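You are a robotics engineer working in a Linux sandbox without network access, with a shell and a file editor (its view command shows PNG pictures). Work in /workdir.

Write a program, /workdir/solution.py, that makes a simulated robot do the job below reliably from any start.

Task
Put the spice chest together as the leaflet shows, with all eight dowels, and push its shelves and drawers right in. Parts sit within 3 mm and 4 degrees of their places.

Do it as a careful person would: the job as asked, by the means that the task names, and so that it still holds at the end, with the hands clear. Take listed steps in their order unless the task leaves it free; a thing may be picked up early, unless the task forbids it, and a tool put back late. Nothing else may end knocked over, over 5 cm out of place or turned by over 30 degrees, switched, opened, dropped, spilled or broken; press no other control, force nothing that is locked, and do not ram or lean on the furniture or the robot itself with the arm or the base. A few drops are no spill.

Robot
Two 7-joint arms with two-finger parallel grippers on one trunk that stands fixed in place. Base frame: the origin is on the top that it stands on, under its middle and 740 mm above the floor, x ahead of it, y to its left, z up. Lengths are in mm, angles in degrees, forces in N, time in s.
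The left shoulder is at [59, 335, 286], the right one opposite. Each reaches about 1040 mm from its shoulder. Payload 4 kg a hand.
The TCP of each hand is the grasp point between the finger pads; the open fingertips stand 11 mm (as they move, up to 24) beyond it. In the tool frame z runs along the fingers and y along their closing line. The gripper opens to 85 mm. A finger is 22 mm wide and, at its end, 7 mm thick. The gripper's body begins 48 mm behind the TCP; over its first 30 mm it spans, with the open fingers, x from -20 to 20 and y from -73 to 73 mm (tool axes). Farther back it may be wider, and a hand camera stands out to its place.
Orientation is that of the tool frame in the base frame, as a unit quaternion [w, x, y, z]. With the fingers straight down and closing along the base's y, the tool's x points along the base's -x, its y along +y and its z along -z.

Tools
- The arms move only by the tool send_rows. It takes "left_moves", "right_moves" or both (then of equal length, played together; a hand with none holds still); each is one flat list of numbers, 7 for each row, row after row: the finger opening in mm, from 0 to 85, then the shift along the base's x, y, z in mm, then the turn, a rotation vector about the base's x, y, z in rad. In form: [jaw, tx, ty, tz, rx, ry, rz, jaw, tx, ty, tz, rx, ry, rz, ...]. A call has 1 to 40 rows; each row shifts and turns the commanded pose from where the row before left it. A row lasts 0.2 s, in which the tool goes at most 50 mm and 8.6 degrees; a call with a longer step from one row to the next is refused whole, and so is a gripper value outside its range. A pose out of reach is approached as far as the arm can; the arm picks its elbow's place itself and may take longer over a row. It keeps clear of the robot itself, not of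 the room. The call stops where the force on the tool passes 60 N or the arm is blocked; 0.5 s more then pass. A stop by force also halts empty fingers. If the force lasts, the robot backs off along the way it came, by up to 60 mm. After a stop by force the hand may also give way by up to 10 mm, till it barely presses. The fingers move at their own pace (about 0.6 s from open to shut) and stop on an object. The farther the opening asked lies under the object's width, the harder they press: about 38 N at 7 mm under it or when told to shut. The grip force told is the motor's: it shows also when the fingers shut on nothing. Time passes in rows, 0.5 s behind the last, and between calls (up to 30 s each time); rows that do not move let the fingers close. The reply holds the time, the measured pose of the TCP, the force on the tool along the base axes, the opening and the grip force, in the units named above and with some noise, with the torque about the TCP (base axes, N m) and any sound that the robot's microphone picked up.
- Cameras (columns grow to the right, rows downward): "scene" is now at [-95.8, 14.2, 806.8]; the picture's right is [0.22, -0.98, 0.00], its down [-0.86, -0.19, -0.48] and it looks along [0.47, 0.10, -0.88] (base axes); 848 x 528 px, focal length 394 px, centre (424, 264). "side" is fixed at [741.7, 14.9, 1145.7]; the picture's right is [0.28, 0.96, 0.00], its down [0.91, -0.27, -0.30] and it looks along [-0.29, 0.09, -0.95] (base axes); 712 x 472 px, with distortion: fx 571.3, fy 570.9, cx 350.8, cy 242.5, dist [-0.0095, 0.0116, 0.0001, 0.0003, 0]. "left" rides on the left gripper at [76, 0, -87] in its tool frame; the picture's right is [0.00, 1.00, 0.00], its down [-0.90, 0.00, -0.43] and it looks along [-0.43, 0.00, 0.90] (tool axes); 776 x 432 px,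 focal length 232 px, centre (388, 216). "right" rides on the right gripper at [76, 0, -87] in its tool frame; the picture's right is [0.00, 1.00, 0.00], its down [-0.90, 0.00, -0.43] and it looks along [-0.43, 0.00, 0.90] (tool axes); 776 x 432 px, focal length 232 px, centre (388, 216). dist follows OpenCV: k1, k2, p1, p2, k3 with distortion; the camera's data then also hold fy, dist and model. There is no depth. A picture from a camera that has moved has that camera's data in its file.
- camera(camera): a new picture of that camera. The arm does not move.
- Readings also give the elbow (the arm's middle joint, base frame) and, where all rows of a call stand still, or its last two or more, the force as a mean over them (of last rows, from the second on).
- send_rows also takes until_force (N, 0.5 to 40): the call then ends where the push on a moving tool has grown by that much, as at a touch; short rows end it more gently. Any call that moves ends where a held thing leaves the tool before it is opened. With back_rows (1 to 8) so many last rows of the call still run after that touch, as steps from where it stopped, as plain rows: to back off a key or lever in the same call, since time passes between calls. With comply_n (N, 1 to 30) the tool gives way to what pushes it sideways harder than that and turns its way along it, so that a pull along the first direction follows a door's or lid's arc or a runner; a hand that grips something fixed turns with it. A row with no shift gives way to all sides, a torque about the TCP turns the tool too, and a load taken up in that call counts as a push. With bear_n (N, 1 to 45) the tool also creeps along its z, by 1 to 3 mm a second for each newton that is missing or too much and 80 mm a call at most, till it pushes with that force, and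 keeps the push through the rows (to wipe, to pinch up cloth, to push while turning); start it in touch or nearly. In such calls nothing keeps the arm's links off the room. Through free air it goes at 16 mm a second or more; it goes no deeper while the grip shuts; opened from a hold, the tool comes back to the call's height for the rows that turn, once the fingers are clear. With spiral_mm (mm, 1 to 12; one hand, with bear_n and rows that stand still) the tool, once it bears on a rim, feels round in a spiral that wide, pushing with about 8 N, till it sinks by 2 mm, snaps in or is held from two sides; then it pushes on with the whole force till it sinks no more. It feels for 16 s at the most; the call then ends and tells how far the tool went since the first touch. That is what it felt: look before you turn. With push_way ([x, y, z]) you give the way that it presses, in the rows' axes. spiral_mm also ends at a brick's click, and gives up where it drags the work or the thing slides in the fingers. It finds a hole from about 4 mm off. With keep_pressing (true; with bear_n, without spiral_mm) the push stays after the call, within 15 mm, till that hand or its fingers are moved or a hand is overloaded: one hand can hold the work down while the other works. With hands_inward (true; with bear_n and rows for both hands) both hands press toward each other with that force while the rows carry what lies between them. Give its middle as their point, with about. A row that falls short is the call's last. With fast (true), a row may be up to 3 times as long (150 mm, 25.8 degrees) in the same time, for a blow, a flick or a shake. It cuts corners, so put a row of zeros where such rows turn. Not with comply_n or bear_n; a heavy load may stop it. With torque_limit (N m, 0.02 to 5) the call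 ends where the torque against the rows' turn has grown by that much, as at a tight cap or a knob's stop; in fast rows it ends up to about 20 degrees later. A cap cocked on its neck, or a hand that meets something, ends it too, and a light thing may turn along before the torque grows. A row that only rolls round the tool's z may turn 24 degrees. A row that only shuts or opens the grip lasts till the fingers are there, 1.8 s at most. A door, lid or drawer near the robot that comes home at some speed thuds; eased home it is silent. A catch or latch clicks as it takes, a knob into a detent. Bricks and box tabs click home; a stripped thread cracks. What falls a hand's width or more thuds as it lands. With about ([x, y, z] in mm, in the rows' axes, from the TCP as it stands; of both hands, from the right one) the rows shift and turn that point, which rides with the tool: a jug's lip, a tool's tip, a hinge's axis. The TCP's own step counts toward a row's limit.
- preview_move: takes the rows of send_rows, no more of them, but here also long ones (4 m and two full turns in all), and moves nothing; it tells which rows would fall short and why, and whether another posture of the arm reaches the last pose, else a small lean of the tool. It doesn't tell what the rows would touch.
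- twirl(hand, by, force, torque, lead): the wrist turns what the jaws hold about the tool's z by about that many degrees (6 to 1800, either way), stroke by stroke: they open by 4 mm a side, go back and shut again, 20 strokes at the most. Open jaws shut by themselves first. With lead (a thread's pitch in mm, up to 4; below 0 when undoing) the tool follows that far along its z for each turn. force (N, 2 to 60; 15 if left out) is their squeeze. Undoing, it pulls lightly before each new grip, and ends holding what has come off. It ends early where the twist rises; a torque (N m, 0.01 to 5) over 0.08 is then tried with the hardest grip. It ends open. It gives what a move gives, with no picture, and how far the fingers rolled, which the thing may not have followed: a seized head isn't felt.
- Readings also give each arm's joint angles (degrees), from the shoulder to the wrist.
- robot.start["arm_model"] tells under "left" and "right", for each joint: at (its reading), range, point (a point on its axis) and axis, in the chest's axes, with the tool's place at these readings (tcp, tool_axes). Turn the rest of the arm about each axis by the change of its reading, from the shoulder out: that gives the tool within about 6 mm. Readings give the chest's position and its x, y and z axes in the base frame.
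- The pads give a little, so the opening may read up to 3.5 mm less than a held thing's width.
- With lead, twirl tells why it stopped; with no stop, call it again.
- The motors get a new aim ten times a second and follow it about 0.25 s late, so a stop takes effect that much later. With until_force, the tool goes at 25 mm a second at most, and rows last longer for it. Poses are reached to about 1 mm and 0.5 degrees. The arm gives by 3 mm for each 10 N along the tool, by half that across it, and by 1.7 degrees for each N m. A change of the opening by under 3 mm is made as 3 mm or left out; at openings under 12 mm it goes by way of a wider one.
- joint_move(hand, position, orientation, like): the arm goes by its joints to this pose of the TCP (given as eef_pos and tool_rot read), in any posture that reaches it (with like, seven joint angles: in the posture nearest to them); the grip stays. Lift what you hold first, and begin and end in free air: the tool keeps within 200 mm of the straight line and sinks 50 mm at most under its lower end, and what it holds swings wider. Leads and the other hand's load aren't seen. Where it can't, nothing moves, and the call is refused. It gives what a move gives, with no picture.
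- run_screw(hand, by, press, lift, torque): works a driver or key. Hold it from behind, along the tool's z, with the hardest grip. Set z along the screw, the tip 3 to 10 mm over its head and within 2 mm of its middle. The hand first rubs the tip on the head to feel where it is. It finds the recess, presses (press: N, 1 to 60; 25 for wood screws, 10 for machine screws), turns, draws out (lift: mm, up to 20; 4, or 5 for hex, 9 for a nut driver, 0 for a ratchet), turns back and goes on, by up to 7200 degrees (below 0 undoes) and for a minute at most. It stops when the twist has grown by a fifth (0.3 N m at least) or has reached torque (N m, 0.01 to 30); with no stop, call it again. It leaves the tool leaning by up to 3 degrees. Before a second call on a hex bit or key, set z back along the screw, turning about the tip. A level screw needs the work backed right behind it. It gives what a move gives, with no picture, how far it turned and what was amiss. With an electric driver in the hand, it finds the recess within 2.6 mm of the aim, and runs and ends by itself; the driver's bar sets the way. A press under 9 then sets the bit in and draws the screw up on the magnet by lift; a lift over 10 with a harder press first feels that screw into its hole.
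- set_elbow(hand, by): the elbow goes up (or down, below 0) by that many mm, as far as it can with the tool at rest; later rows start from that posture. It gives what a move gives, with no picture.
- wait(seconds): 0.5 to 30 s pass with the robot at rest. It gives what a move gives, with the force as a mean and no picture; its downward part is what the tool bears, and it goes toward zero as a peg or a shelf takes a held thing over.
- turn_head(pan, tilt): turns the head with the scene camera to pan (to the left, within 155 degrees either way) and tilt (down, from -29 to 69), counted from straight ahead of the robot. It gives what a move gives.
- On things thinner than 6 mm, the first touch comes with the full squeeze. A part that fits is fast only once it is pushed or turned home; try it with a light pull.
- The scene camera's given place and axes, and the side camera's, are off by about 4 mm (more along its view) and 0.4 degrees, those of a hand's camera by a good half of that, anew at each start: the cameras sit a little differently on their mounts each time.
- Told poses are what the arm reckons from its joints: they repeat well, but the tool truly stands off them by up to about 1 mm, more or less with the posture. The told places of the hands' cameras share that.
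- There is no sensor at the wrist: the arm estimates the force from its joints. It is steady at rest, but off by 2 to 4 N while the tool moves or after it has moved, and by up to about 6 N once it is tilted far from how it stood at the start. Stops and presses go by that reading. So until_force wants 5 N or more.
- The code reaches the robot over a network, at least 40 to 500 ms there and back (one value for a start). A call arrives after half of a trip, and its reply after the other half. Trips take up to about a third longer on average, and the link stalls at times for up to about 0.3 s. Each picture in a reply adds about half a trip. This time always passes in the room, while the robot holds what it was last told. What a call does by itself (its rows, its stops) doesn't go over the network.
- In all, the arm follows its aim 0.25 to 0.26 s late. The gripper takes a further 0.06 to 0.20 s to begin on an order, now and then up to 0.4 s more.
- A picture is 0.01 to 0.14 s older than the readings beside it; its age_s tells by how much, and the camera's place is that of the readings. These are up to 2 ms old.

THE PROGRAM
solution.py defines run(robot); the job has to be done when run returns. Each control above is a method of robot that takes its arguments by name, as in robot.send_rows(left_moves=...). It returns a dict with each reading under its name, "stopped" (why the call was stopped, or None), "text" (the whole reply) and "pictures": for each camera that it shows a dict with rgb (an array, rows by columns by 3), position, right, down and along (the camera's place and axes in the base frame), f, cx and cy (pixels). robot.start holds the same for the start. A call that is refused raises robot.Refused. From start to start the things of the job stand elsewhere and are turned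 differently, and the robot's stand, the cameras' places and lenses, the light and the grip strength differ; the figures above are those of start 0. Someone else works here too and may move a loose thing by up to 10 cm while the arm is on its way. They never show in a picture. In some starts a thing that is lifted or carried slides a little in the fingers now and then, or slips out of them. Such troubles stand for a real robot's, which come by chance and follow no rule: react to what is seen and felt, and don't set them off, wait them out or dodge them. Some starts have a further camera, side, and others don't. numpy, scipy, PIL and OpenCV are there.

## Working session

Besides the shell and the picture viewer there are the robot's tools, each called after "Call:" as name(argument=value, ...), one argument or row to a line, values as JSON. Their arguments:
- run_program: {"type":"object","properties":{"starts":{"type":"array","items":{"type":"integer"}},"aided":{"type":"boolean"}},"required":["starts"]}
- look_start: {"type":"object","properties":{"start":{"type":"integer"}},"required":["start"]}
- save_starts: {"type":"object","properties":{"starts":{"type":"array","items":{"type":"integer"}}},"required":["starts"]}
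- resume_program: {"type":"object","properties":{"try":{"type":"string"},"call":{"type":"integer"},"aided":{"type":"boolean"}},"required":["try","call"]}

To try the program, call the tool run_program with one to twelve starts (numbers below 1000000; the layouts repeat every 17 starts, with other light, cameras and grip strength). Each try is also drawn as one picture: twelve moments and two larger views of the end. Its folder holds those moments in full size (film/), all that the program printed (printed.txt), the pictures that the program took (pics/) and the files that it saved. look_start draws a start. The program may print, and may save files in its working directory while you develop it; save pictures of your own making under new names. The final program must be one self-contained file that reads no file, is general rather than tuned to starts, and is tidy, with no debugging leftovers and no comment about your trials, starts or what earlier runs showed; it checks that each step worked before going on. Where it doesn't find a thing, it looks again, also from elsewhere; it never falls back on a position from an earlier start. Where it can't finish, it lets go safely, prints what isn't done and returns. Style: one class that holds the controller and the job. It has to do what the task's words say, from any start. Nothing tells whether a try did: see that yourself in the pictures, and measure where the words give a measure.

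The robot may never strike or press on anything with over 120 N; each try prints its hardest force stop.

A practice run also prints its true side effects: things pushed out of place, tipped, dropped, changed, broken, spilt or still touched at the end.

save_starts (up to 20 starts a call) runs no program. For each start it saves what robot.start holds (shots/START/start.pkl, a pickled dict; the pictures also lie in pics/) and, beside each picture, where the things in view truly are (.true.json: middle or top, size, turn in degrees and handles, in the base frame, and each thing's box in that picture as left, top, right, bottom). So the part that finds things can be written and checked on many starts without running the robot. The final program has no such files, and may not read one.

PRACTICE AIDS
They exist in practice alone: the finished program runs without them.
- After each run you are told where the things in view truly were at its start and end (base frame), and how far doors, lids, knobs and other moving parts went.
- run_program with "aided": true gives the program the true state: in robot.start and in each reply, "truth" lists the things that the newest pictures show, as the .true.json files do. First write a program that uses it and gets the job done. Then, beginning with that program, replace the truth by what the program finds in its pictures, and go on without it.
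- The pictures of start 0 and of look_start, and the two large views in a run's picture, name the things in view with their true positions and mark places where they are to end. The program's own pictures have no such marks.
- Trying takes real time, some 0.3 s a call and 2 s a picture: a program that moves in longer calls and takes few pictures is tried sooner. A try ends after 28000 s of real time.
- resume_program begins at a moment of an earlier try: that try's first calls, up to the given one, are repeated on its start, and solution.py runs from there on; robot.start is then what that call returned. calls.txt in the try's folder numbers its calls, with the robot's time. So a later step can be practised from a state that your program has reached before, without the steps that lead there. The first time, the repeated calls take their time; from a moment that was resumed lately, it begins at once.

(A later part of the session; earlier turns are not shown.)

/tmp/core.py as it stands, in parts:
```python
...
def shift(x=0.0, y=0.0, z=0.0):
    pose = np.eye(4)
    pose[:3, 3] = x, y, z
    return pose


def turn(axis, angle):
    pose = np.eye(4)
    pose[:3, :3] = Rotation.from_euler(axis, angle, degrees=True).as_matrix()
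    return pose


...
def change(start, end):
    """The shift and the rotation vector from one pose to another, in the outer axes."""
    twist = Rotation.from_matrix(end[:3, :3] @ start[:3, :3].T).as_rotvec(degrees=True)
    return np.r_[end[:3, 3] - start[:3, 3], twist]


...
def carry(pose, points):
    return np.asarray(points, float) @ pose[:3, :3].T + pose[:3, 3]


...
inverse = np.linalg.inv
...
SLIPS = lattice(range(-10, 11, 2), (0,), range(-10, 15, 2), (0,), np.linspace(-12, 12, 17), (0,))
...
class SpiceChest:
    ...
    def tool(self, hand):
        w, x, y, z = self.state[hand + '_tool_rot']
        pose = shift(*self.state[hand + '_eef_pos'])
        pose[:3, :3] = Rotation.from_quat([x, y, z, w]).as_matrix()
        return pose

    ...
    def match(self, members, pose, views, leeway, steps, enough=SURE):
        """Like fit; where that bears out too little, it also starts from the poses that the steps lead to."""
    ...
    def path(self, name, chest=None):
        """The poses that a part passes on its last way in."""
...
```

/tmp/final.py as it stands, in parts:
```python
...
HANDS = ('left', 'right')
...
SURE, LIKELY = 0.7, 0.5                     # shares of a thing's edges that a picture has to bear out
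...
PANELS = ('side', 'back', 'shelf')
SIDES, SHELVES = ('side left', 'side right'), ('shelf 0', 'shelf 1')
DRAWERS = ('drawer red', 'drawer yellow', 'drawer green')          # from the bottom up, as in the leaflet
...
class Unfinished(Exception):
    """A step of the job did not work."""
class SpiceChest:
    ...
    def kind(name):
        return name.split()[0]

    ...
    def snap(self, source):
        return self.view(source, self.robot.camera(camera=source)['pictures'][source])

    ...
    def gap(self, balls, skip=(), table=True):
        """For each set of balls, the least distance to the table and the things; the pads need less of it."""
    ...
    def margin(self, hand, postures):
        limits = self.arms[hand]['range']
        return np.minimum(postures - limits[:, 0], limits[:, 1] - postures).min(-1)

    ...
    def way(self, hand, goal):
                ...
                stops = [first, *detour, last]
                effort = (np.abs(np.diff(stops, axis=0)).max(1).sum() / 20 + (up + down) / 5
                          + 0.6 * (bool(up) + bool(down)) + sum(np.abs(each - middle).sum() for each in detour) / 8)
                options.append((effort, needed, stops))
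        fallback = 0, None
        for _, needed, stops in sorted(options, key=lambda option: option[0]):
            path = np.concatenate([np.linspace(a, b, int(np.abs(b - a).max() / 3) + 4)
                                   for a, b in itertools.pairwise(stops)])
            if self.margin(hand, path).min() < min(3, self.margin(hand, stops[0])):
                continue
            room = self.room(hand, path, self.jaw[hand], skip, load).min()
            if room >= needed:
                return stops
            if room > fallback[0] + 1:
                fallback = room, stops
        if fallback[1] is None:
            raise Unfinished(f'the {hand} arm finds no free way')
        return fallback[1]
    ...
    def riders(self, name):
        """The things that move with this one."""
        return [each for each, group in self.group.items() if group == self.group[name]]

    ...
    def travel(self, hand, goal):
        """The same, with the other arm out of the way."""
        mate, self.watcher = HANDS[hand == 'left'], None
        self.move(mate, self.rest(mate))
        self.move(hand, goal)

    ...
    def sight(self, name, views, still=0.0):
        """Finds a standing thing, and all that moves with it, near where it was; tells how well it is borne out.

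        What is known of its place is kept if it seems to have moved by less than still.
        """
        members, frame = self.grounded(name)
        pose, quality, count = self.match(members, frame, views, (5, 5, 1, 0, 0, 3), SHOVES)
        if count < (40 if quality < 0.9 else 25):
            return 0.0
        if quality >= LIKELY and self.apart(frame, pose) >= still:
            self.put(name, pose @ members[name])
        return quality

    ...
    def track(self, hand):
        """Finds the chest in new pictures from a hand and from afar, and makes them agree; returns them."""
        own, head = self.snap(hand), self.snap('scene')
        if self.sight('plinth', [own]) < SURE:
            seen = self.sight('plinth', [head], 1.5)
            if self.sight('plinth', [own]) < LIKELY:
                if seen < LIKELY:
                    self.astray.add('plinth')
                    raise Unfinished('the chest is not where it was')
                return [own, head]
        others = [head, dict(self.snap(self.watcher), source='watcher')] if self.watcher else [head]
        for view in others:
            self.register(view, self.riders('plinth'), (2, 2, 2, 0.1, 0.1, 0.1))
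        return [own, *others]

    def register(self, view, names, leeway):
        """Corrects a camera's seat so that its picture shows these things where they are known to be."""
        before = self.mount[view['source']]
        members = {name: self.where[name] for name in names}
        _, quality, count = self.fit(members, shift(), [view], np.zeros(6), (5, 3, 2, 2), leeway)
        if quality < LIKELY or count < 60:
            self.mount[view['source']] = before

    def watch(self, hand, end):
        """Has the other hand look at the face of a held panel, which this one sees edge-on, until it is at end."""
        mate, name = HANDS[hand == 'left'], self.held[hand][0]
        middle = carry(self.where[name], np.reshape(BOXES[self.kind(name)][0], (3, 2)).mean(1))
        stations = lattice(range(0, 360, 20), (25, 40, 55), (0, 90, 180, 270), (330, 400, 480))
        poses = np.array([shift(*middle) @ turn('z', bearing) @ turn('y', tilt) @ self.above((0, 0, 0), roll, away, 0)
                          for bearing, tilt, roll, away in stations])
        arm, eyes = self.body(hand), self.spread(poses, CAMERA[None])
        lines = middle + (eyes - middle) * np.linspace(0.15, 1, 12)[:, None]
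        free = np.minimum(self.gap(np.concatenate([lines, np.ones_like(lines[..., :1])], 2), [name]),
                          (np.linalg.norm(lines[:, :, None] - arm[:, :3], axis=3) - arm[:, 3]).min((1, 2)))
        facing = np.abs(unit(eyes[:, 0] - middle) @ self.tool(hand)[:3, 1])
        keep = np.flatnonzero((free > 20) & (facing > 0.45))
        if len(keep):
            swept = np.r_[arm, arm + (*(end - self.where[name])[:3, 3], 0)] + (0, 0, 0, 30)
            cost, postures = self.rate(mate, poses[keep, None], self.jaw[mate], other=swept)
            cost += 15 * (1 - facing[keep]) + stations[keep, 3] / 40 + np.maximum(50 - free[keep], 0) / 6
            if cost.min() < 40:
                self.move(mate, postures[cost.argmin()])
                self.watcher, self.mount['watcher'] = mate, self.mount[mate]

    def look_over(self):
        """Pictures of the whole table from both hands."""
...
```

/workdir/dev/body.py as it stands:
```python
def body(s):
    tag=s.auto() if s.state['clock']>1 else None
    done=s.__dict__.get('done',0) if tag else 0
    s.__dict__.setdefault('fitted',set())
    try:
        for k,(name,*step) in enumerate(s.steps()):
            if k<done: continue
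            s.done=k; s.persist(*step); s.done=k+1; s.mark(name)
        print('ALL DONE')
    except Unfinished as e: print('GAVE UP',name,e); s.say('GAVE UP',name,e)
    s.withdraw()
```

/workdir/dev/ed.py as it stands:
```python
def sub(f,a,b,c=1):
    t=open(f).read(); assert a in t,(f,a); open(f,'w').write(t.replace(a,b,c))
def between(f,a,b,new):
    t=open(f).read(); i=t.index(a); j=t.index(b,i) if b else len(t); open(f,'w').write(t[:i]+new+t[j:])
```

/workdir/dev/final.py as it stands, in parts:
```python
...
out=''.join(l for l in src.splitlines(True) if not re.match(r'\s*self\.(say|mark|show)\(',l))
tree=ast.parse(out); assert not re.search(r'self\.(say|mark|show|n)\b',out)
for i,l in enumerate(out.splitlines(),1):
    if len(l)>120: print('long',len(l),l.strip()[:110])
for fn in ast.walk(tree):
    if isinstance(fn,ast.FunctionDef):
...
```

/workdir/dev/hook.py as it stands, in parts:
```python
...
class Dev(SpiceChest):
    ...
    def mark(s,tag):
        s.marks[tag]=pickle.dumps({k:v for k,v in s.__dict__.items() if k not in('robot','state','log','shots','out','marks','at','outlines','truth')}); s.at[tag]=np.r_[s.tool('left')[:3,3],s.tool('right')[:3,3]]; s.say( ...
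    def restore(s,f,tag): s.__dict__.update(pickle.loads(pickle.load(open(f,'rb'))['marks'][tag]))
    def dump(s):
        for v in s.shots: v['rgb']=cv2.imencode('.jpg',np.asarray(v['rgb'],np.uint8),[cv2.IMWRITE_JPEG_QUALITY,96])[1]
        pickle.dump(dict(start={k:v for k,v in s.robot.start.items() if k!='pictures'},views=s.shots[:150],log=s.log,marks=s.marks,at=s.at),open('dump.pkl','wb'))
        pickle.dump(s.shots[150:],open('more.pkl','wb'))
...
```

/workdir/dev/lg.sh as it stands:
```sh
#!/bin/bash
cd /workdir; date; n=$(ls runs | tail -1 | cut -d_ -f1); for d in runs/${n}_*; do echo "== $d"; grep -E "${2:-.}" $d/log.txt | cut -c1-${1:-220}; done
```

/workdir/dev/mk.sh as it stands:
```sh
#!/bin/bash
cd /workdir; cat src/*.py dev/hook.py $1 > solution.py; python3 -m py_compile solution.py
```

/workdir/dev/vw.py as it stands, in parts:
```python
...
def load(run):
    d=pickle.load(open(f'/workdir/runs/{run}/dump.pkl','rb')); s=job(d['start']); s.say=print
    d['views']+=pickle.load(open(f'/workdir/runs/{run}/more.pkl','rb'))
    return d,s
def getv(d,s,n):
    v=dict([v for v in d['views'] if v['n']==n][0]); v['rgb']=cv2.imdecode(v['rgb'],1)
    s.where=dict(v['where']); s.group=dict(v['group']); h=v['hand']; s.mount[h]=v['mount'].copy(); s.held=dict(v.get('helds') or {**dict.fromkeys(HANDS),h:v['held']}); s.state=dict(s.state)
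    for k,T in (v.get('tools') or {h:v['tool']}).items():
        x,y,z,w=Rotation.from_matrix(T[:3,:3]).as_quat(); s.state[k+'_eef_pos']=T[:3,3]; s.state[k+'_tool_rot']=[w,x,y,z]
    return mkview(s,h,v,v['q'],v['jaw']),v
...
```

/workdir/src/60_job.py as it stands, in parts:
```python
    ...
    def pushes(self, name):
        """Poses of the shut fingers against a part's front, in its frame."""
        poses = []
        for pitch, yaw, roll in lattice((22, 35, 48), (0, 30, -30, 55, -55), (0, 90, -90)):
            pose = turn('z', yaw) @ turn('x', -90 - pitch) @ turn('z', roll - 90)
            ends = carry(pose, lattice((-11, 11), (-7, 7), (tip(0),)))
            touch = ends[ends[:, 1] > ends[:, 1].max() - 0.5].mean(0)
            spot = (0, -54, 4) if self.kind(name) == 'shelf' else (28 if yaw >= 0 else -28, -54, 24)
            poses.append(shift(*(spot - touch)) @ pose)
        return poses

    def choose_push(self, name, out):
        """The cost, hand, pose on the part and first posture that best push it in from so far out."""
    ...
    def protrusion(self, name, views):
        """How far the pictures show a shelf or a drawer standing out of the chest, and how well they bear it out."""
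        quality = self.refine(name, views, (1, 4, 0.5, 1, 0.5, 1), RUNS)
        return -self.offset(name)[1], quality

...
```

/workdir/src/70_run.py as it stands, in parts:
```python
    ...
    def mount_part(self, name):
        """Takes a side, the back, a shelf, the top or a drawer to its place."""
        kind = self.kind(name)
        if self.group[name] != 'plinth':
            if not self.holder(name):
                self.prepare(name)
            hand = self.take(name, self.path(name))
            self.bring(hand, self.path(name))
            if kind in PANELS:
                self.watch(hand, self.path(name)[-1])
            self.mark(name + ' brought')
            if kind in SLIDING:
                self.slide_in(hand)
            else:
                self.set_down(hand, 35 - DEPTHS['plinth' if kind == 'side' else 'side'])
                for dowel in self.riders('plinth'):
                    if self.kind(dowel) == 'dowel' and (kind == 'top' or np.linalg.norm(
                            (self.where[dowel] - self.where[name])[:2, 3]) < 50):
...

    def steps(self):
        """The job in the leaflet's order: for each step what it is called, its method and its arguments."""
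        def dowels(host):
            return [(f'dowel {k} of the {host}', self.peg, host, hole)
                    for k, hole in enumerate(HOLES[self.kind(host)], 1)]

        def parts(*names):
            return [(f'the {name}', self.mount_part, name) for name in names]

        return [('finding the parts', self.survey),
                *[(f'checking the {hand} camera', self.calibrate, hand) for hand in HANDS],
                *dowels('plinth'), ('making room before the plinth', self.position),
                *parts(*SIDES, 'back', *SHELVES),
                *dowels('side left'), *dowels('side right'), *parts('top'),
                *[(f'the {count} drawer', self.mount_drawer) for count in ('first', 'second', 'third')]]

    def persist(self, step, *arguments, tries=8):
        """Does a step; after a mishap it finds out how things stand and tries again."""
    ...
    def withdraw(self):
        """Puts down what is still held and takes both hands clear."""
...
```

```bash
cd /workdir && dev/lg.sh 150 'MISHAP|STOP|LOST|GAVE|MOVED|Error|tight|REFUSED' ; grep -nE "MARK|take |push |corners|out seen|fetch|aside" runs/033_start69/log.txt | awk -F: '$1>180' | tr -s ' ' | cut -c1-150
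```

```text
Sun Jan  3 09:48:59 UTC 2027
== runs/033_start68
659@1004 MISHAP the drawer green is not where it was
== runs/033_start69
719@1188 MISHAP the chest is not where it was
736@1223 MISHAP the chest is not where it was
753@1257 MISHAP the chest is not where it was
770@1291 MISHAP the chest is not where it was
787@1326 MISHAP the chest is not where it was
804@1360 MISHAP the chest is not where it was
821@1394 MISHAP the chest is not where it was
838@1428 MISHAP the chest is not where it was
838@1428 GAVE UP the third drawer the chest is not where it was
845@1450 STOP send_rows stopped in row 3 (right hand): the force on the tool changed by as much as was asked; the commanded pose now lies on the row's
== runs/033_start70
== runs/033_start71
435@722    MOVED drawer red [13.97  4.17  0.    0.    0.    2.34]
== runs/033_start72
700@964 REFUSED [ 33.4  13.6 -24.4  32.3  -7.4  63.5 -11.9] [ 54.79  67.02   0.51  28.63  10.28 110.29  23.06]
== runs/033_start73
== runs/033_start74
632@838    tight way 10.319193840026855
746@1025 REFUSED [ -3.7  54.   -0.6  26.7 -25.5 113.5 -64.3] [ 42.59  16.67  20.77   5.23  20.82 109.31 -14.12]
747@1025 REFUSED [ -3.7  54.   -0.6  26.7 -25.5 113.5 -64.3] [ 19.44  35.34  10.09  15.96  -2.34 111.41 -39.21]
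750@1030 REFUSED [ 41.   18.3  21.6   1.4  19.  111.3 -13.2] [ 63.46  63.73   0.31  28.84  16.5  109.78  38.23]
751@1030 REFUSED [ 41.   18.3  21.6   1.4  19.  111.3 -13.2] [ 52.23  41.01  10.95  15.12  17.75 110.54  12.51]
== runs/033_start75
390@707 REFUSED [-45.3   8.2  -1.1 105.9   0.2  66.  141.2] [-13.96  68.43   3.84 108.69 -69.46  94.38  88.63]
755@1267 MISHAP the drawer green is not where it was
== runs/033_start76
641@950    tight way 9.528553009033203
679@1027 MISHAP the drawer red has been moved
189:370@669 corners [10.3 11.46] lag -0.1 splay 0.2 [10.08 4.09 -0.17 -0.18 -0.01 0.5 ] [-1.9 -3.9 -1.3]
192:373@675 push shelf 0 left cost 2.2 [-0.41 0.71 -0.57] [-0.87 -0.5 0. ]
200:384@691 out seen -0.3 felt -1.9
202:384@691 MARK the shelf 0
203:385@691 take shelf 1 left cost 9.7 8
209:398@722 MARK shelf 1 brought
225:415@745 corners [11.74 11.42] lag 0.2 splay -0.0 [10.71 4.4 -0.19 -0.18 -0.01 -0.14] [ 0.5 -3. -1.9]
228:418@752 push shelf 1 left cost 1.5 [-0.46 0.8 -0.37] [-0.87 -0.5 0. ]
236:428@766 out seen -1.2 felt -1.5
238:428@766 MARK the shelf 1
239:429@766 take dowel 1 left cost 9.5 8
252:466@816 MARK dowel 1 of the side left
253:467@816 take dowel 3 left cost 9.3 8
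266:503@863 MARK dowel 2 of the side left
267:504@863 take dowel 5 left cost 8.6 8
280:540@910 MARK dowel 1 of the side right
281:541@910 take dowel 7 left cost 8.1 8
294:578@956 MARK dowel 2 of the side right
295:579@956 take top left cost 4.0 12
300:589@978 MARK top brought
319:622@1012 MARK the top
320:623@1012 take drawer yellow left cost 4.1 6
326:634@1036 MARK drawer yellow brought
340:647@1057 corners [12.68 12.53] lag 0.2 splay -0.7 [12.1 3.75 -0.2 -0.05 -0.41 -0.07] [-0.4 -0.7 -2.5]
343:650@1063 push drawer yellow left cost 2.3 [-0.46 0.8 -0.37] [-0.87 -0.5 0. ]
353:660@1077 out seen 3.4 felt -1.1
355:660@1077 MARK the first drawer
356:661@1077 take drawer red left cost 6.7 6
362:674@1104 MARK drawer red brought
375:690@1128 corners [11.03 10.16] lag 0.3 splay 0.1 [ 9.55 4.6 1.11 2.01 -5.08 -0.43] [-1.4 -3. -3.7]
378:693@1135 push drawer red left cost 3.1 [-0.46 0.8 -0.37] [-0.87 -0.5 0. ]
386:703@1148 out seen 1.3 felt -1.1
388:703@1148 MARK the second drawer
389:704@1148 take drawer green right cost 14.4 6
395:717@1188 MARK drawer green brought
401:719@1188 MARK mishap 719
404:734@1223 MARK drawer green brought
410:736@1223 MARK mishap 736
413:751@1257 MARK drawer green brought
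419:753@1257 MARK mishap 753
422:768@1291 MARK drawer green brought
428:770@1291 MARK mishap 770
431:785@1326 MARK drawer green brought
437:787@1326 MARK mishap 787
440:802@1360 MARK drawer green brought
446:804@1360 MARK mishap 804
449:819@1394 MARK drawer green brought
455:821@1394 MARK mishap 821
458:836@1428 MARK drawer green brought
464:838@1428 MARK mishap 838
```

View /workdir/runs/033_start69/film.png

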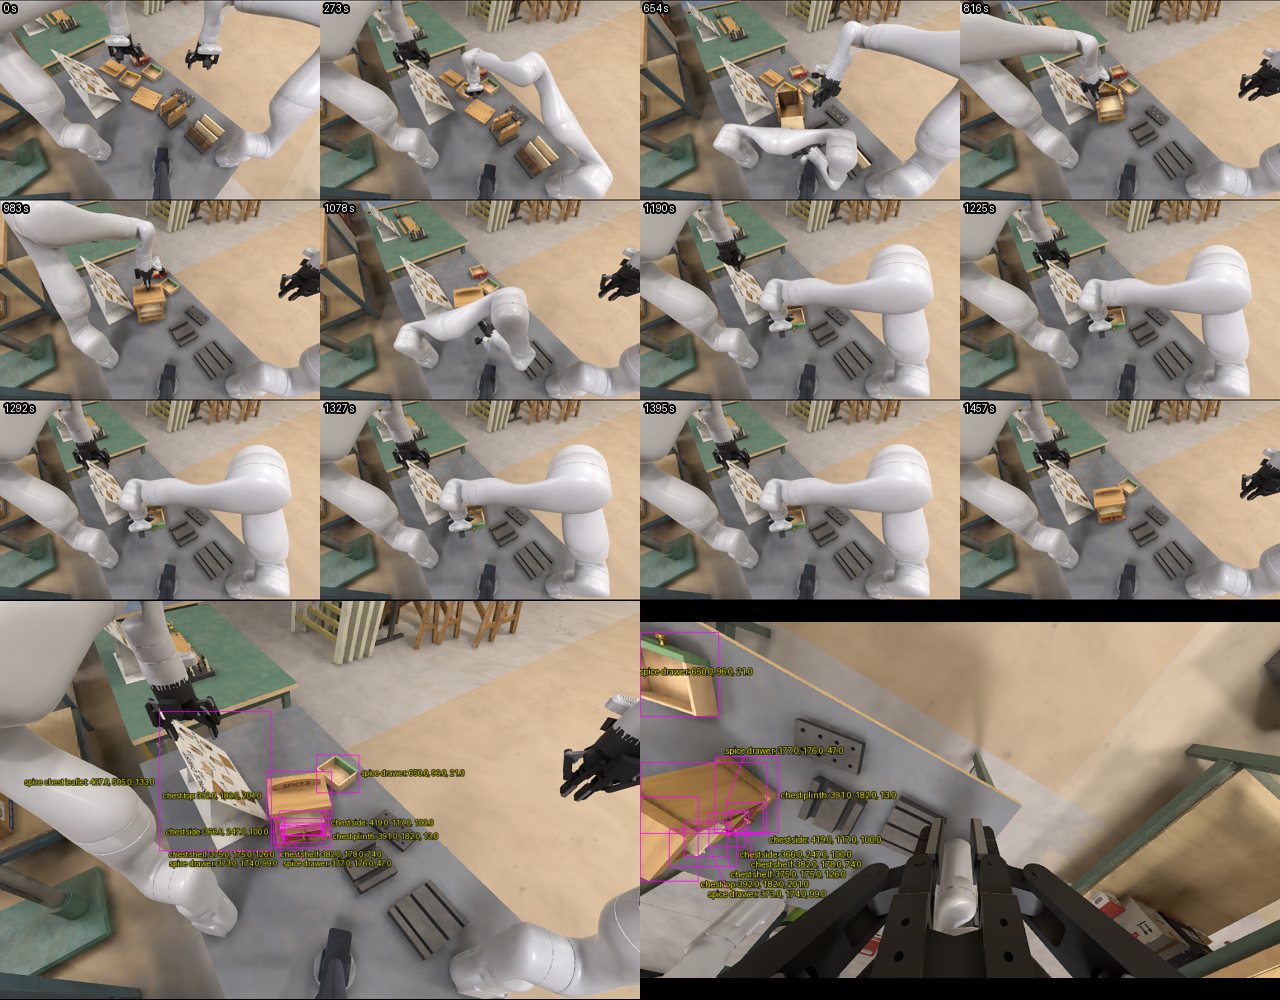

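```bash
cd /workdir && sed -n '363,410p' runs/033_start69/log.txt | tr -s ' ' | cut -c1-130 | grep -v truth; cat > dev/trace.py <<'EOF'
import sys; sys.path.insert(0,'/workdir/dev')
from vw import *
d,s=load(sys.argv[1]); last=None
for v in d['views']:
    if v['n']<int(sys.argv[2]): continue
    T=v['truth']; P=[t for t in T if 'plinth' in t['name']]
    if not P: continue
    F=inverse(shift(*P[0]['centre'][:2])@turn('z',P[0]['yaw']))
    r=sorted((int(t['centre'][2]),int(round(carry(F,t['centre'])[1]))) for t in T if ('shelf' in t['name'] or 'drawer' in t['name']) and 'rack' not in t['name'] and np.linalg.norm(carry(F,t['centre'])[:2])<60)
    key=dict(r)
    if last is None or any(abs(key[k]-last.get(k,99))>1 for k in key): print(v['n'],v['hand'],P[0]['centre'],P[0]['yaw'],P[0]['tilt'],r); last={**(last or {}),**key}
EOF
python3 dev/trace.py 033_start69 380; python3 dev/vw.py 033_start69 718
```

```text
675@1104 HELD off drawer red [-1.3 0.6 -0.4] yaw -1 tilt 0
676@1104 sight plinth left 0.73 22 [0.98 0.93 0.49 0.32]
676@1104 sight plinth scene 0.95 91 [-0. 0.15 0.03 0.05]
676@1104 sight plinth left 0.73 22 [0.98 0.93 0.49 0.32]
676@1104 grip q 0.82 215 [ 0.3 0.61 -0.32 0.02 0.05 0.4 ]
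682@1110 sight plinth left 0.59 27 [-0.19 -1.04 -0.26 -0.7 ]
682@1110 sight plinth scene 0.93 124 [ 0.02 0.21 0.07 -0.11]
682@1110 sight plinth left 0.59 27 [-0.19 -1.04 -0.26 -0.7 ]
682@1110 grip q 0.73 249 [-0.41 0.08 0.86 0.13 -0.06 0.03]
690@1128 sight plinth left 0.76 46 [1.07 1.18 0.61 0.8 ]
690@1128 register scene 0.94 119 [ 0.32 -0.28 0.12 0.01 -0.01 0.01]
690@1128 grip q 0.86 203 [ 2.01 -0.15 4.15 -0.04 -5.5 -0.33]
690@1128 corners [11.03 10.16] lag 0.3 splay 0.1 [ 9.55 4.6 1.11 2.01 -5.08 -0.43] [-1.4 -3. -3.7]
691@1132 slid [-1.53 -1.44 1.37 -0.19 0.49 0.11] [-3.3 -4.5 3.8]
693@1135 offset [ -0.16 -65.83 -1.55 5.11 -0.22 -0.31]
693@1135 push drawer red left cost 3.1 [-0.46 0.8 -0.37] [-0.87 -0.5 0. ]
698@1141 sight plinth left 0.76 404 [-1.52 -0.63 -0.24 -1.26]
698@1141 register scene 0.89 291 [-0.03 0.51 0.08 -0.02 -0.01 0.01]
698@1141 refine drawer red 0.85 103 [-0.91 4.59 0.77 -1.34 -0.09 -0.6 ]
700@1147 pushed [-0.6 -0. 0.02 0.12 0.06 0.14] [-1.8 -2.4 -1.2]
703@1148 sight plinth left 0.80 391 [ 0.48 -0.16 0.12 -0.14]
703@1148 register scene 0.95 184 [ 0.18 -0.42 -0.09 0.02 0.01 0.02]
703@1148 refine drawer red 1.00 23 [-0.55 -1.25 0.1 -0.3 0.03 -0.39]
703@1148 out seen 1.3 felt -1.1
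703@1148 MARK the second drawer
704@1148 take drawer green right cost 14.4 6
708@1163 sight drawer green right 0.70 207 [-2.87 -0.89 0.76 0.02]
708@1163 refine drawer green 0.81 207 [ 0.15 0.45 -0.18 0.37 -0.4 0.05]
708@1163 hue drawer green drawer green [-0.18 -0.33 0.22] [0.1 0.12 0.27]
710@1166 sight drawer green right 0.82 179 [ 0.17 -0.23 -0.02 -0.12]
710@1166 refine drawer green 0.81 179 [-0.04 -0.31 0.09 -0.21 0.07 -0.02]
717@1188 MARK drawer green brought
718@1188 HELD off drawer green [-0.4 -0.8 5.1] yaw 0 tilt 3
719@1188 sight plinth right 0.88 20 [0.48 1.72 0.08 0.82]
719@1188 sight plinth scene 0.79 21 [-2.35 3.74 -0.04 -0.31]
719@1188 sight plinth right 0.88 20 [0.48 1.72 0.08 0.82]
719@1188 MISHAP the chest is not where it was
719@1188 MARK mishap 719
730@1209 sight plinth left 0.61 309 [ 0.18 -0.02 -0.03 0.14]
730@1209 seek ['plinth'] [1.37 0.78 0.78 0.96]
734@1223 MARK drawer green brought
735@1223 HELD off drawer green [ 0.2 -1.4 5.7] yaw 0 tilt 5
736@1223 sight plinth right 0.72 13 [ 1.86 0.71 0.04 -0.42]
736@1223 sight plinth scene 0.80 20 [-4.09 4.59 -0.08 -0.38]
736@1223 sight plinth right 0.72 13 [ 1.86 0.71 0.04 -0.42]
736@1223 MISHAP the chest is not where it was
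736@1223 MARK mishap 736
383 left [391.0, 182.0, 13.0] -68.0 0 [(74, -4)]
427 left [391.0, 182.0, 13.0] -68.0 0 [(74, -4), (126, -4)]
659 left [391.0, 182.0, 13.0] -68.0 0 [(74, -4), (99, -14), (126, -4)]
702 left [391.0, 182.0, 13.0] -68.0 0 [(47, -14), (74, -4), (99, -14), (126, -4)]
812 left [391.0, 182.0, 13.0] -68.0 0 [(47, -15), (74, -10), (99, -20), (126, -18)]
```

View /tmp/m.png

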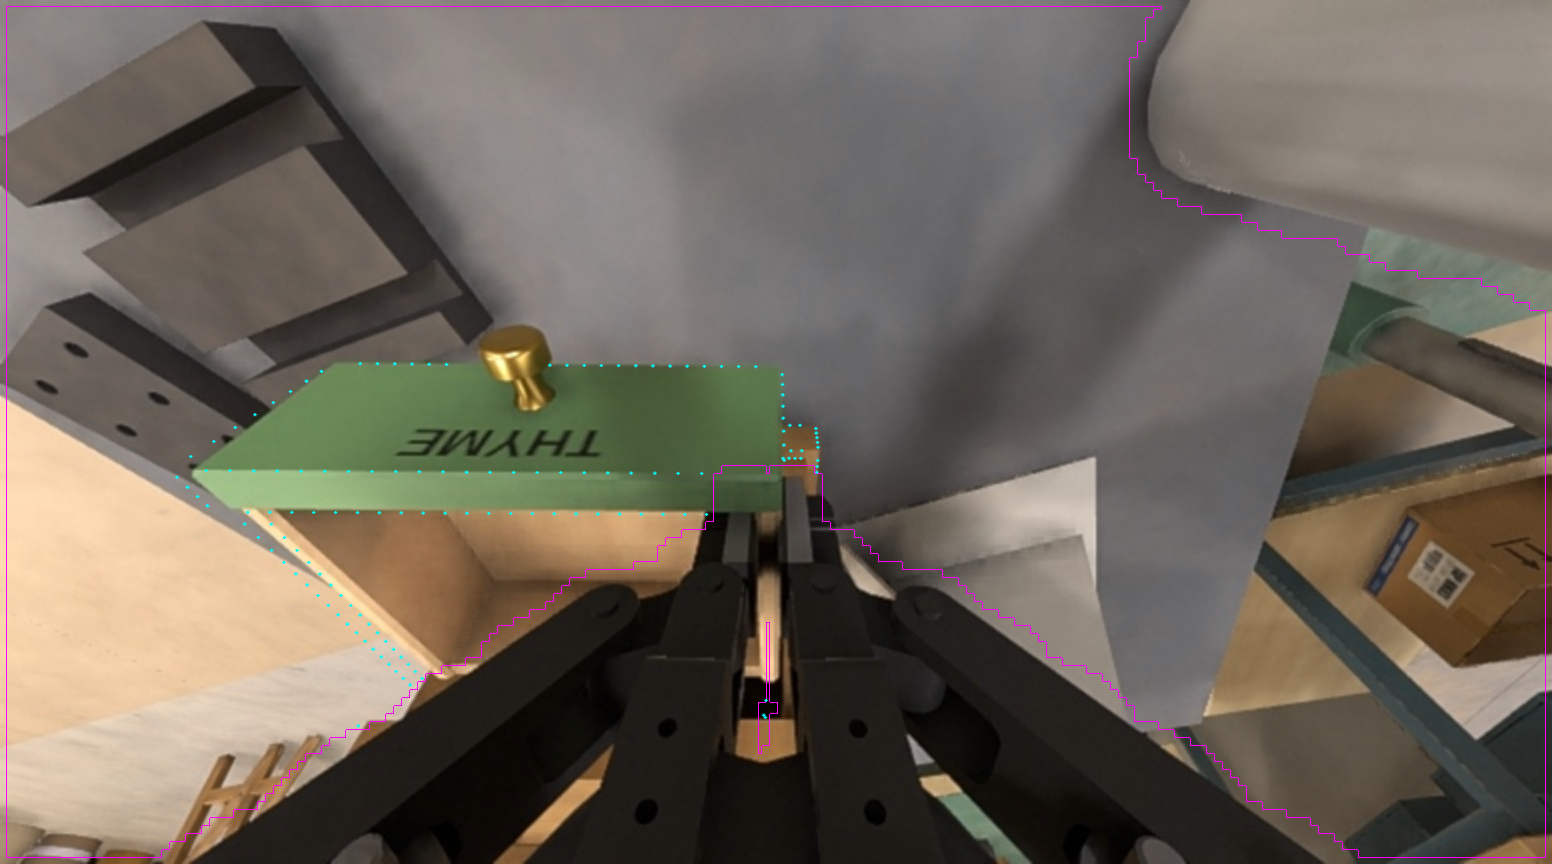

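```bash
cd /workdir && grep "HELD off drawer green" runs/033_start69/log.txt | tr -s ' '; python3 - <<'EOF'
import sys; sys.path.insert(0,'/workdir/dev')
from vw import *
d,s=load('033_start69')
for n in (718,735,786):
    V,v=getv(d,s,n); name='drawer green'; pads=s.tool('right')@shift(z=12); m={name:inverse(pads)@s.where[name]}
    for lee in ((3,.4,3,.3,3,.3),(3,1,3,3,3,3)):
        p,q,c=s.match(m,pads,[V],lee,SLIPS,.9); print(n,'%.2f %d'%(q,c),change(shift(),inverse(pads)@p))
EOF
for d in runs/033_*; do echo $d $(grep -A2 -E "MARK (top|drawer.*) brought" $d/log.txt | grep -E "sight plinth|HELD" | head -8 | sed -E 's/.*sight plinth (l|r)[a-z]* ([0-9.]+ [0-9]+).*/\1\2;/; s/.*HELD off ([a-z ]+)\[.*tilt (.*)/\1t\2/; s/drawer //'); done
```

```text
718@1188 HELD off drawer green [-0.4 -0.8 5.1] yaw 0 tilt 3
735@1223 HELD off drawer green [ 0.2 -1.4 5.7] yaw 0 tilt 5
752@1257 HELD off drawer green [ 0.5 -1.3 9.1] yaw 0 tilt 7
769@1291 HELD off drawer green [ 0.8 -1.2 11.8] yaw 1 tilt 9
786@1326 HELD off drawer green [ 1.2 -0.8 12. ] yaw 0 tilt 9
803@1360 HELD off drawer green [ 3. -1.1 14.8] yaw 0 tilt 12
820@1394 HELD off drawer green [ 1.1 -1. 15.9] yaw 0 tilt 8
837@1428 HELD off drawer green [ 1.6 -0.8 17.5] yaw 0 tilt 8
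718 0.73 121 [-1.13 -0.25  3.57 -0.01  1.46  0.03]
718 0.76 121 [-1.56 -0.58  4.57  0.42  1.75  0.29]
735 0.69 123 [-1.73 -0.08  6.28 -0.06  3.97  0.08]
735 0.77 126 [-1.82 -0.98  6.31  0.59  3.79  0.52]
786 0.63 129 [-0.48 -0.17 10.34 -0.03  8.23  0.01]
786 0.74 129 [-1.6  -0.97 11.73  0.26  8.24  0.41]
runs/033_start68 top t0 l0.85 168; yellow t0 l1.00 3; green t0 l0.71 19; red t1 l0.83 12;
runs/033_start69 top t1 l0.91 210; yellow t1 l0.75 8; red t0 l0.73 22; green t3 r0.88 20;
runs/033_start70 top t1 l0.87 243; yellow t0 r0.86 137; green t0 l0.70 184; red t2 r0.84 19;
runs/033_start71 top t0 l0.88 204; yellow t1 l0.80 10; red t1 l0.71 25; green t1 l0.89 22;
runs/033_start72 top t0 l0.85 199; yellow t0 l0.83 136; red t0 l0.67 24; green t0 l0.83 22;
runs/033_start73 top t0 l0.83 198; green t1 r0.82 16; yellow t1 l0.55 5; red t1 l0.71 18;
runs/033_start74 top t1 l0.89 204; yellow t0 l0.88 8; green t0 l0.87 20; red t1 l0.86 21;
runs/033_start75 top t0 l0.81 221; red t1 l0.75 21; yellow t0 l0.71 7; green t0 l0.87 20;
runs/033_start76 top t0 l0.90 194; yellow t0 l0.83 141; red t0 r0.91 11; green t0 l0.83 21;
```

```bash
cd /workdir && python3 - <<'EOF'
import sys; sys.path.insert(0,'dev')
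from ed import *
f='src/40_find.py'
between(f,"        own, head = self.snap(hand)","    def register","""        own, others = self.snap(hand), [self.snap('scene')]
        if self.watcher:
            others.append(dict(self.snap(self.watcher), source='watcher'))
        if self.sight('plinth', [own]) < SURE:
            afar = self.sight('plinth', others, 1.5)
            near = self.sight('plinth', [own])
            if 0 < max(afar, near) < LIKELY:
                self.astray.add('plinth')
                raise Unfinished('the chest is not where it was')
            if near < LIKELY:
                return [own, *others]
        for view in others:
            self.register(view, self.riders('plinth'))
        return [own, *others]

""")
sub(f,"def register(self, view, names, leeway):","def register(self, view, names, leeway=(2, 2, 2, 0.1, 0.1, 0.1)):")
sub(f,"""        What is known of its place is kept if it seems to have moved by less than still.
""","""        That is 0 where too little of it is in sight. What is known of its place is kept if it seems to have moved
        by less than still.
""")
sub(f,"""= mate, self.mount[mate]
""","""= mate, self.mount[mate]
                self.register(dict(self.snap(mate), source='watcher'), self.riders('plinth'))
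""")
sub(f,'''Has the other hand look at the face of a held panel, which this one sees edge-on, until it is at end.''','''Has the other hand look at the chest and the held part from the side, until the part is at end.''')
f='src/70_run.py'
sub(f,"            if kind in PANELS:\n                self.watch","            if kind != 'top':\n                self.watch")
sub(f,"    def steps(self):",'''    def inspect(self):
        """Looks at the chest's front once more and pushes in again what has come out."""
        cost, hand, _, posture = self.choose_push(DRAWERS[1], 66)
        if not np.isfinite(cost):
            raise Unfinished('neither hand can look at the front of the chest')
        self.travel(hand, posture)
        views = self.track(hand)
        for name in [name for name in (*DRAWERS, *SHELVES) if self.protrusion(name, views)[0] > 2]:
            self.mount_part(name)

    def steps(self):''')
sub(f,"""('first', 'second', 'third')]]""","""('first', 'second', 'third')],
                ('checking the shelves and the drawers', self.inspect)]""")
f='src/60_job.py'
sub(f,"""        poses = []
        for pitch""","""        poses, aside = [], 28 * ('top' in self.fitted)          # beside the drawers' knobs
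        for pitch""")
sub(f,"spot = (0, -54, 4) if self.kind(name) == 'shelf' else (28 if yaw >= 0 else -28, -54, 24)","spot = (aside if yaw >= 0 else -aside, -54, 4 if name in SHELVES else 24)")
sub('src/30_move.py',"""            if self.margin(hand, path).min() < min(3, self.margin(hand, stops[0])):
""","""            if (self.margin(hand, path).min() < min(3, self.margin(hand, stops[0]))
                    or path[:, 3].min() < min(18, *path[[0, -1], 3])):
""")
EOF
python3 dev/final.py /tmp/final.py
cat > /tmp/res.py <<'EOF'
def body(s):
    s.restore('/workdir/runs/033_start69/dump.pkl','the second drawer'); s.aim={h:s.tool(h) for h in HANDS}
    for name,*step in s.steps()[-2:]:
        s.persist(*step); s.mark(name)
    s.withdraw()
EOF
dev/mk.sh /tmp/res.py; sed -n '700,705p' runs/033_start69/calls.txt | cut -c1-80
```

```text
1924 lines
700 1146.7 s send_rows
701 1147.9 s send_rows
702 1148.2 s camera
703 1148.7 s camera
704 1149.4 s camera
705 1151.8 s send_rows
```

Call:
resume_program(
  try="033_start69",
  call=703,
  aided=true,
)

```text
start 69: the program ran to its end; ended at 1305 s after 76 calls; force stops 0; side effects: none; picture: runs/034_start69/film.png
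truly, at the start (base frame, mm): chest plinth middle [413.0, 121.0, 13.0], turned 66.0 degrees; chest side middle [265.0, -74.0, 82.0], turned 40.0 degrees; chest side middle [320.0, -27.0, 82.0], turned -140.0 degrees; chest back middle [131.0, -182.0, 82.0], turned 44.0 degrees; chest shelf middle [214.0, -268.0, 62.0], turned 44.0 degrees; chest shelf middle [174.0, -226.0, 62.0], turned 44.0 degrees; fluted dowel middle [423.0, -183.0, 26.0], turned 53.0 degrees; fluted dowel middle [445.0, -154.0, 26.0], turned 53.0 degrees; fluted dowel middle [467.0, -125.0, 26.0], turned 53.0 degrees; fluted dowel middle [488.0, -97.0, 26.0], turned 53.0 degrees; fluted dowel middle [388.0, -156.0, 26.0], turned 53.0 degrees; fluted dowel middle [410.0, -127.0, 26.0], turned 53.0 degrees; fluted dowel middle [431.0, -99.0, 26.0], turned 53.0 degrees; fluted dowel middle [453.0, -70.0, 26.0], turned 53.0 degrees; chest top middle [684.0, 416.0, 27.0], turned 61.0 degrees; spice drawer middle [787.0, 210.0, 21.0], turned -57.0 degrees
truly, at the end (base frame, mm): chest plinth middle [391.0, 182.0, 13.0], turned -68.0 degrees; chest side middle [366.0, 248.0, 100.0], turned -68.0 degrees; chest side middle [419.0, 117.0, 100.0], turned 112.0 degrees; chest back middle [440.0, 202.0, 100.0], turned 112.0 degrees; chest shelf middle [387.0, 181.0, 74.0], turned -68.0 degrees; chest shelf middle [387.0, 181.0, 126.0], turned -68.0 degrees; chest top middle [392.0, 182.0, 201.0], turned -68.0 degrees; spice drawer middle [378.0, 177.0, 47.0], turned -67.0 degrees; spice drawer middle [378.0, 177.0, 99.0], turned -67.0 degrees; spice drawer middle [378.0, 177.0, 151.0], turned -69.0 degrees; spice chest leaflet middle [467.0, 505.0, 133.0], turned 45.0 degrees
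```

```bash
cd /workdir && grep -v truth runs/034_start69/log.txt | tr -s ' ' | cut -c1-120 | tail -n +7
```

```text
717@1189 watch left 24.4 [140. 55. 90. 400.] 0.7229166808820869
719@1194 REFUSED [-52. 6.2 46.8 109.2 11.9 91. 65.1] [-97.07 11.92 83.73 125.79 23.97 95.2 128.05]
721@1196 REFUSED [-75.2 8.9 64.6 117.4 17.9 93.2 96.4] [-97.07 11.92 83.73 125.79 23.97 95.2 128.05]
723@1199 REFUSED [-87.3 9.8 72.5 121.6 21.2 94.5 111.5] [-97.07 11.92 83.73 125.79 23.97 95.2 128.05]
725@1203 register watcher 1.00 4 [-0.37 0.17 0.19 -0. -0.01 -0. ]
725@1203 MARK drawer green brought
726@1203 HELD off drawer green [-0.4 -0.9 3.7] yaw 0 tilt 3
728@1203 sight plinth right 0.84 20 [0.37 1.26 0.2 0.9 ]
728@1203 sight plinth scene 0.85 20 [-1.65 4.31 0.06 -0.53]
728@1203 sight plinth right 0.84 20 [0.37 1.26 0.2 0.9 ]
728@1203 grip q 0.81 253 [-0.89 -0.45 1.23 -0.05 0.66 0.13]
730@1206 HELD off drawer green [-0.3 -0.6 1.2] yaw 0 tilt 3
732@1206 sight plinth right 0.91 23 [0.36 1.35 0.09 0.67]
732@1206 sight plinth scene 0.96 23 [-2.6 6.87 -0.03 -2.01]
732@1206 sight plinth right 0.91 23 [0.36 1.35 0.09 0.67]
732@1206 grip q 0.84 229 [-0.58 -0.19 0.63 -0.01 0.76 0. ]
736@1223 HELD off drawer green [-0. 0.1 1.6] yaw 0 tilt 2
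738@1223 sight plinth right 0.83 37 [0.97 1.54 0.35 0.74]
738@1223 sight plinth scene 0.72 29 [-1.84 6.25 -0.02 -0.9 ]
738@1223 sight plinth right 0.83 37 [0.97 1.54 0.35 0.74]
738@1223 grip q 0.85 241 [-0.43 -0.55 1.03 0.04 0.13 0.03]
738@1223 corners [6.1 6.2] lag 6.2 splay 0.1 [ 5.35 3.21 0.12 -0.46 0.49 0.05] [-8.1 -5.2 3.2]
740@1226 HELD off drawer green [0.4 0.2 0.6] yaw 0 tilt 2
742@1226 sight plinth right 0.78 28 [0.79 1.57 0.32 1. ]
742@1226 sight plinth scene 0.94 18 [-1.89 4.36 0.01 -0.22]
742@1226 sight plinth right 0.78 28 [0.79 1.57 0.32 1. ]
742@1226 grip q 0.87 240 [-0.34 -0.24 0.79 0.09 0.31 -0.03]
744@1229 HELD off drawer green [1.3 0.3 0. ] yaw 0 tilt 1
746@1229 sight plinth right 0.73 35 [ 0.98 1.19 -0.22 0.27]
746@1229 sight plinth scene 0.85 26 [-1.04 -0.06 -0.02 0.82]
746@1229 sight plinth right 0.73 35 [ 0.98 1.19 -0.22 0.27]
746@1229 grip q 0.87 222 [ 0.49 0.07 0.57 0.08 0.24 -0.04]
752@1247 HELD off drawer green [ 1. 0.6 -0.5] yaw 0 tilt 1
754@1247 sight plinth right 0.80 59 [0.69 1.65 1.3 1.06]
754@1247 register scene 0.69 35 [-0.43 0.13 0. -0.01 -0.02 0. ]
754@1247 register watcher 0.00 0 [0. 0. 0. 0. 0. 0.]
754@1247 grip q 0.87 235 [-0.21 -0.25 0.01 -0.02 -0.2 0.04]
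754@1247 corners [12.35 9.65] lag 0.1 splay 6.2 [10.48 3.45 1.26 0.23 -0.33 -1.28] [-0.6 0. -1. ]
755@1252 slid [-0.59 -0.42 -0.22 -0.23 -0.07 0. ] [-0.7 -0.8 -2.7]
757@1254 offset [ -0.38 -66.45 1.88 0.38 -0.04 -1.29]
757@1254 push drawer green right cost 2.7 [ 0.41 0.71 -0.57] [ 0.87 -0.5 0. ]
764@1270 sight plinth right 0.61 374 [-0.89 -0.7 0.23 -0.37]
764@1270 sight plinth scene 0.80 398 [ 0.18 -0.47 0.25 -0.56]
764@1270 sight plinth right 0.62 374 [ 0.03 -0.02 0.22 0.01]
764@1270 register scene 0.81 396 [ 0.17 0.08 -0.09 0.01 -0.04 -0.08]
764@1270 refine drawer green 0.72 196 [-0.21 -6.72 -0.63 1.73 -0.07 -0.19]
766@1276 pushed [ 0.15 0.01 0.09 -0.11 -0.13 0.01] [ 0.4 -0.6 1. ]
769@1277 sight plinth right 0.82 421 [ 0.34 -0.25 -0.16 0.41]
769@1277 register scene 0.92 317 [ 0.06 -0.06 0.31 0. -0.01 -0.06]
769@1277 refine drawer green 0.95 67 [-0.06 -1.81 -0.03 -0.15 0.08 -0.09]
769@1277 out seen 1.8 felt -2.1
769@1277 MARK the third drawer
777@1296 sight plinth left 0.85 614 [-0. 0.26 0.09 -0.56]
777@1296 register scene 0.95 191 [ 0.05 -0.1 0.06 0. -0.01 -0.02]
777@1296 refine drawer red 0.94 65 [ 0. -0.44 0.07 0.19 0.04 0.9 ]
777@1296 refine drawer yellow 0.99 73 [ 0.62 -1.44 0.07 0.09 -0.2 0.44]
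777@1296 refine drawer green 0.91 72 [ 0.43 -0.19 -0.41 1.33 -0.14 0.66]
777@1296 refine shelf 0 0.97 32 [ 0.24 1.12 -0.07 0.25 0.05 0.07]
777@1296 refine shelf 1 1.00 32 [ 0.04 1.27 0.15 -0.53 -0.15 0.12]
777@1296 MARK checking the shelves and the drawers
```

```bash
cd /workdir && python3 - <<'EOF'
import sys; sys.path.insert(0,'dev')
from ed import *
f='src/40_find.py'
between(f,"        lines = middle +","        facing = ","""
        def clearance(point, skip):
            lines = point + (eyes - point) * np.linspace(0.15, 1, 12)[:, None]
            return np.minimum(self.gap(np.concatenate([lines, np.ones_like(lines[..., :1])], 2), skip),
                              (np.linalg.norm(lines[:, :, None] - arm[:, :3], axis=3) - arm[:, 3]).min((1, 2)))

        free = np.minimum(clearance(middle, [name]),
                          clearance(carry(self.where['plinth'], (0, 0, 100)), [name, *self.riders('plinth')]) + 5)
""")
EOF
python3 dev/final.py /tmp/final.py; (time python3 dev/monte.py 0 17) > /tmp/monte.txt 2>&1; cut -c1-200 /tmp/monte.txt
```

```text
1929 lines
Still running in the background as job /tmp/bash_jobs.1000/596d6dceac72 (pid 3677).
```

```bash
cd /workdir && cut -c1-200 /tmp/monte.txt; dev/mk.sh dev/body.py
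```

```text
0 ok 76s w6: S16 | fr8.3
1 ok 82s w6: S21 | shelf 0R18 | fr14.0
2 ok 87s w7: S19 | shelf 0R18 | fr8.3
3 ok 72s w8: S16 | fr13.5 | fg7.3
4 ok 66s w8: S16 | fr14.6 | fg7.3
5 ok 71s w7: S20
6 ok 77s w7: S14 | greenR19 | fr14.0
7 ok 313s w8: S27 | S19 | S21 | S24 | S25 | S19 | clear drawer yellow 27 19 [[inf, inf, inf, inf], [6.0, 12.0, 14.0, 28.0]] | yellowR18 | S20 | fy14.3 | fg9.8
8 ok 74s w6: S17 | shelf 0R15 | redL19 | fg6.4
9 ok 77s w7: S16
10 ok 86s w8: S19 | shelf 0R18 | fr10.1
11 ok 93s w7: S23 | shelf 0R21 | fr7.7
12 ok 339s w8: S26 | S17 | S18 | S17 | clear drawer yellow 26 17 [[6.0, 8.0, 8.0, 8.0], [3.0, 4.0, 7.0, 7.0]] | S16 | shelf 0R16 | redL16
13 ok 82s w8: S16 | topL20 | yellowL16 | fr13.9 | fg10.5
14 ok 78s w6: S17 | shelf 0R14 | fr11.5
15 ok 74s w7: S15
16 ok 92s w8: S16 | fr14.6 | fg7.5

real	15m54.566s
user	30m11.937s
sys	0m7.150s
```

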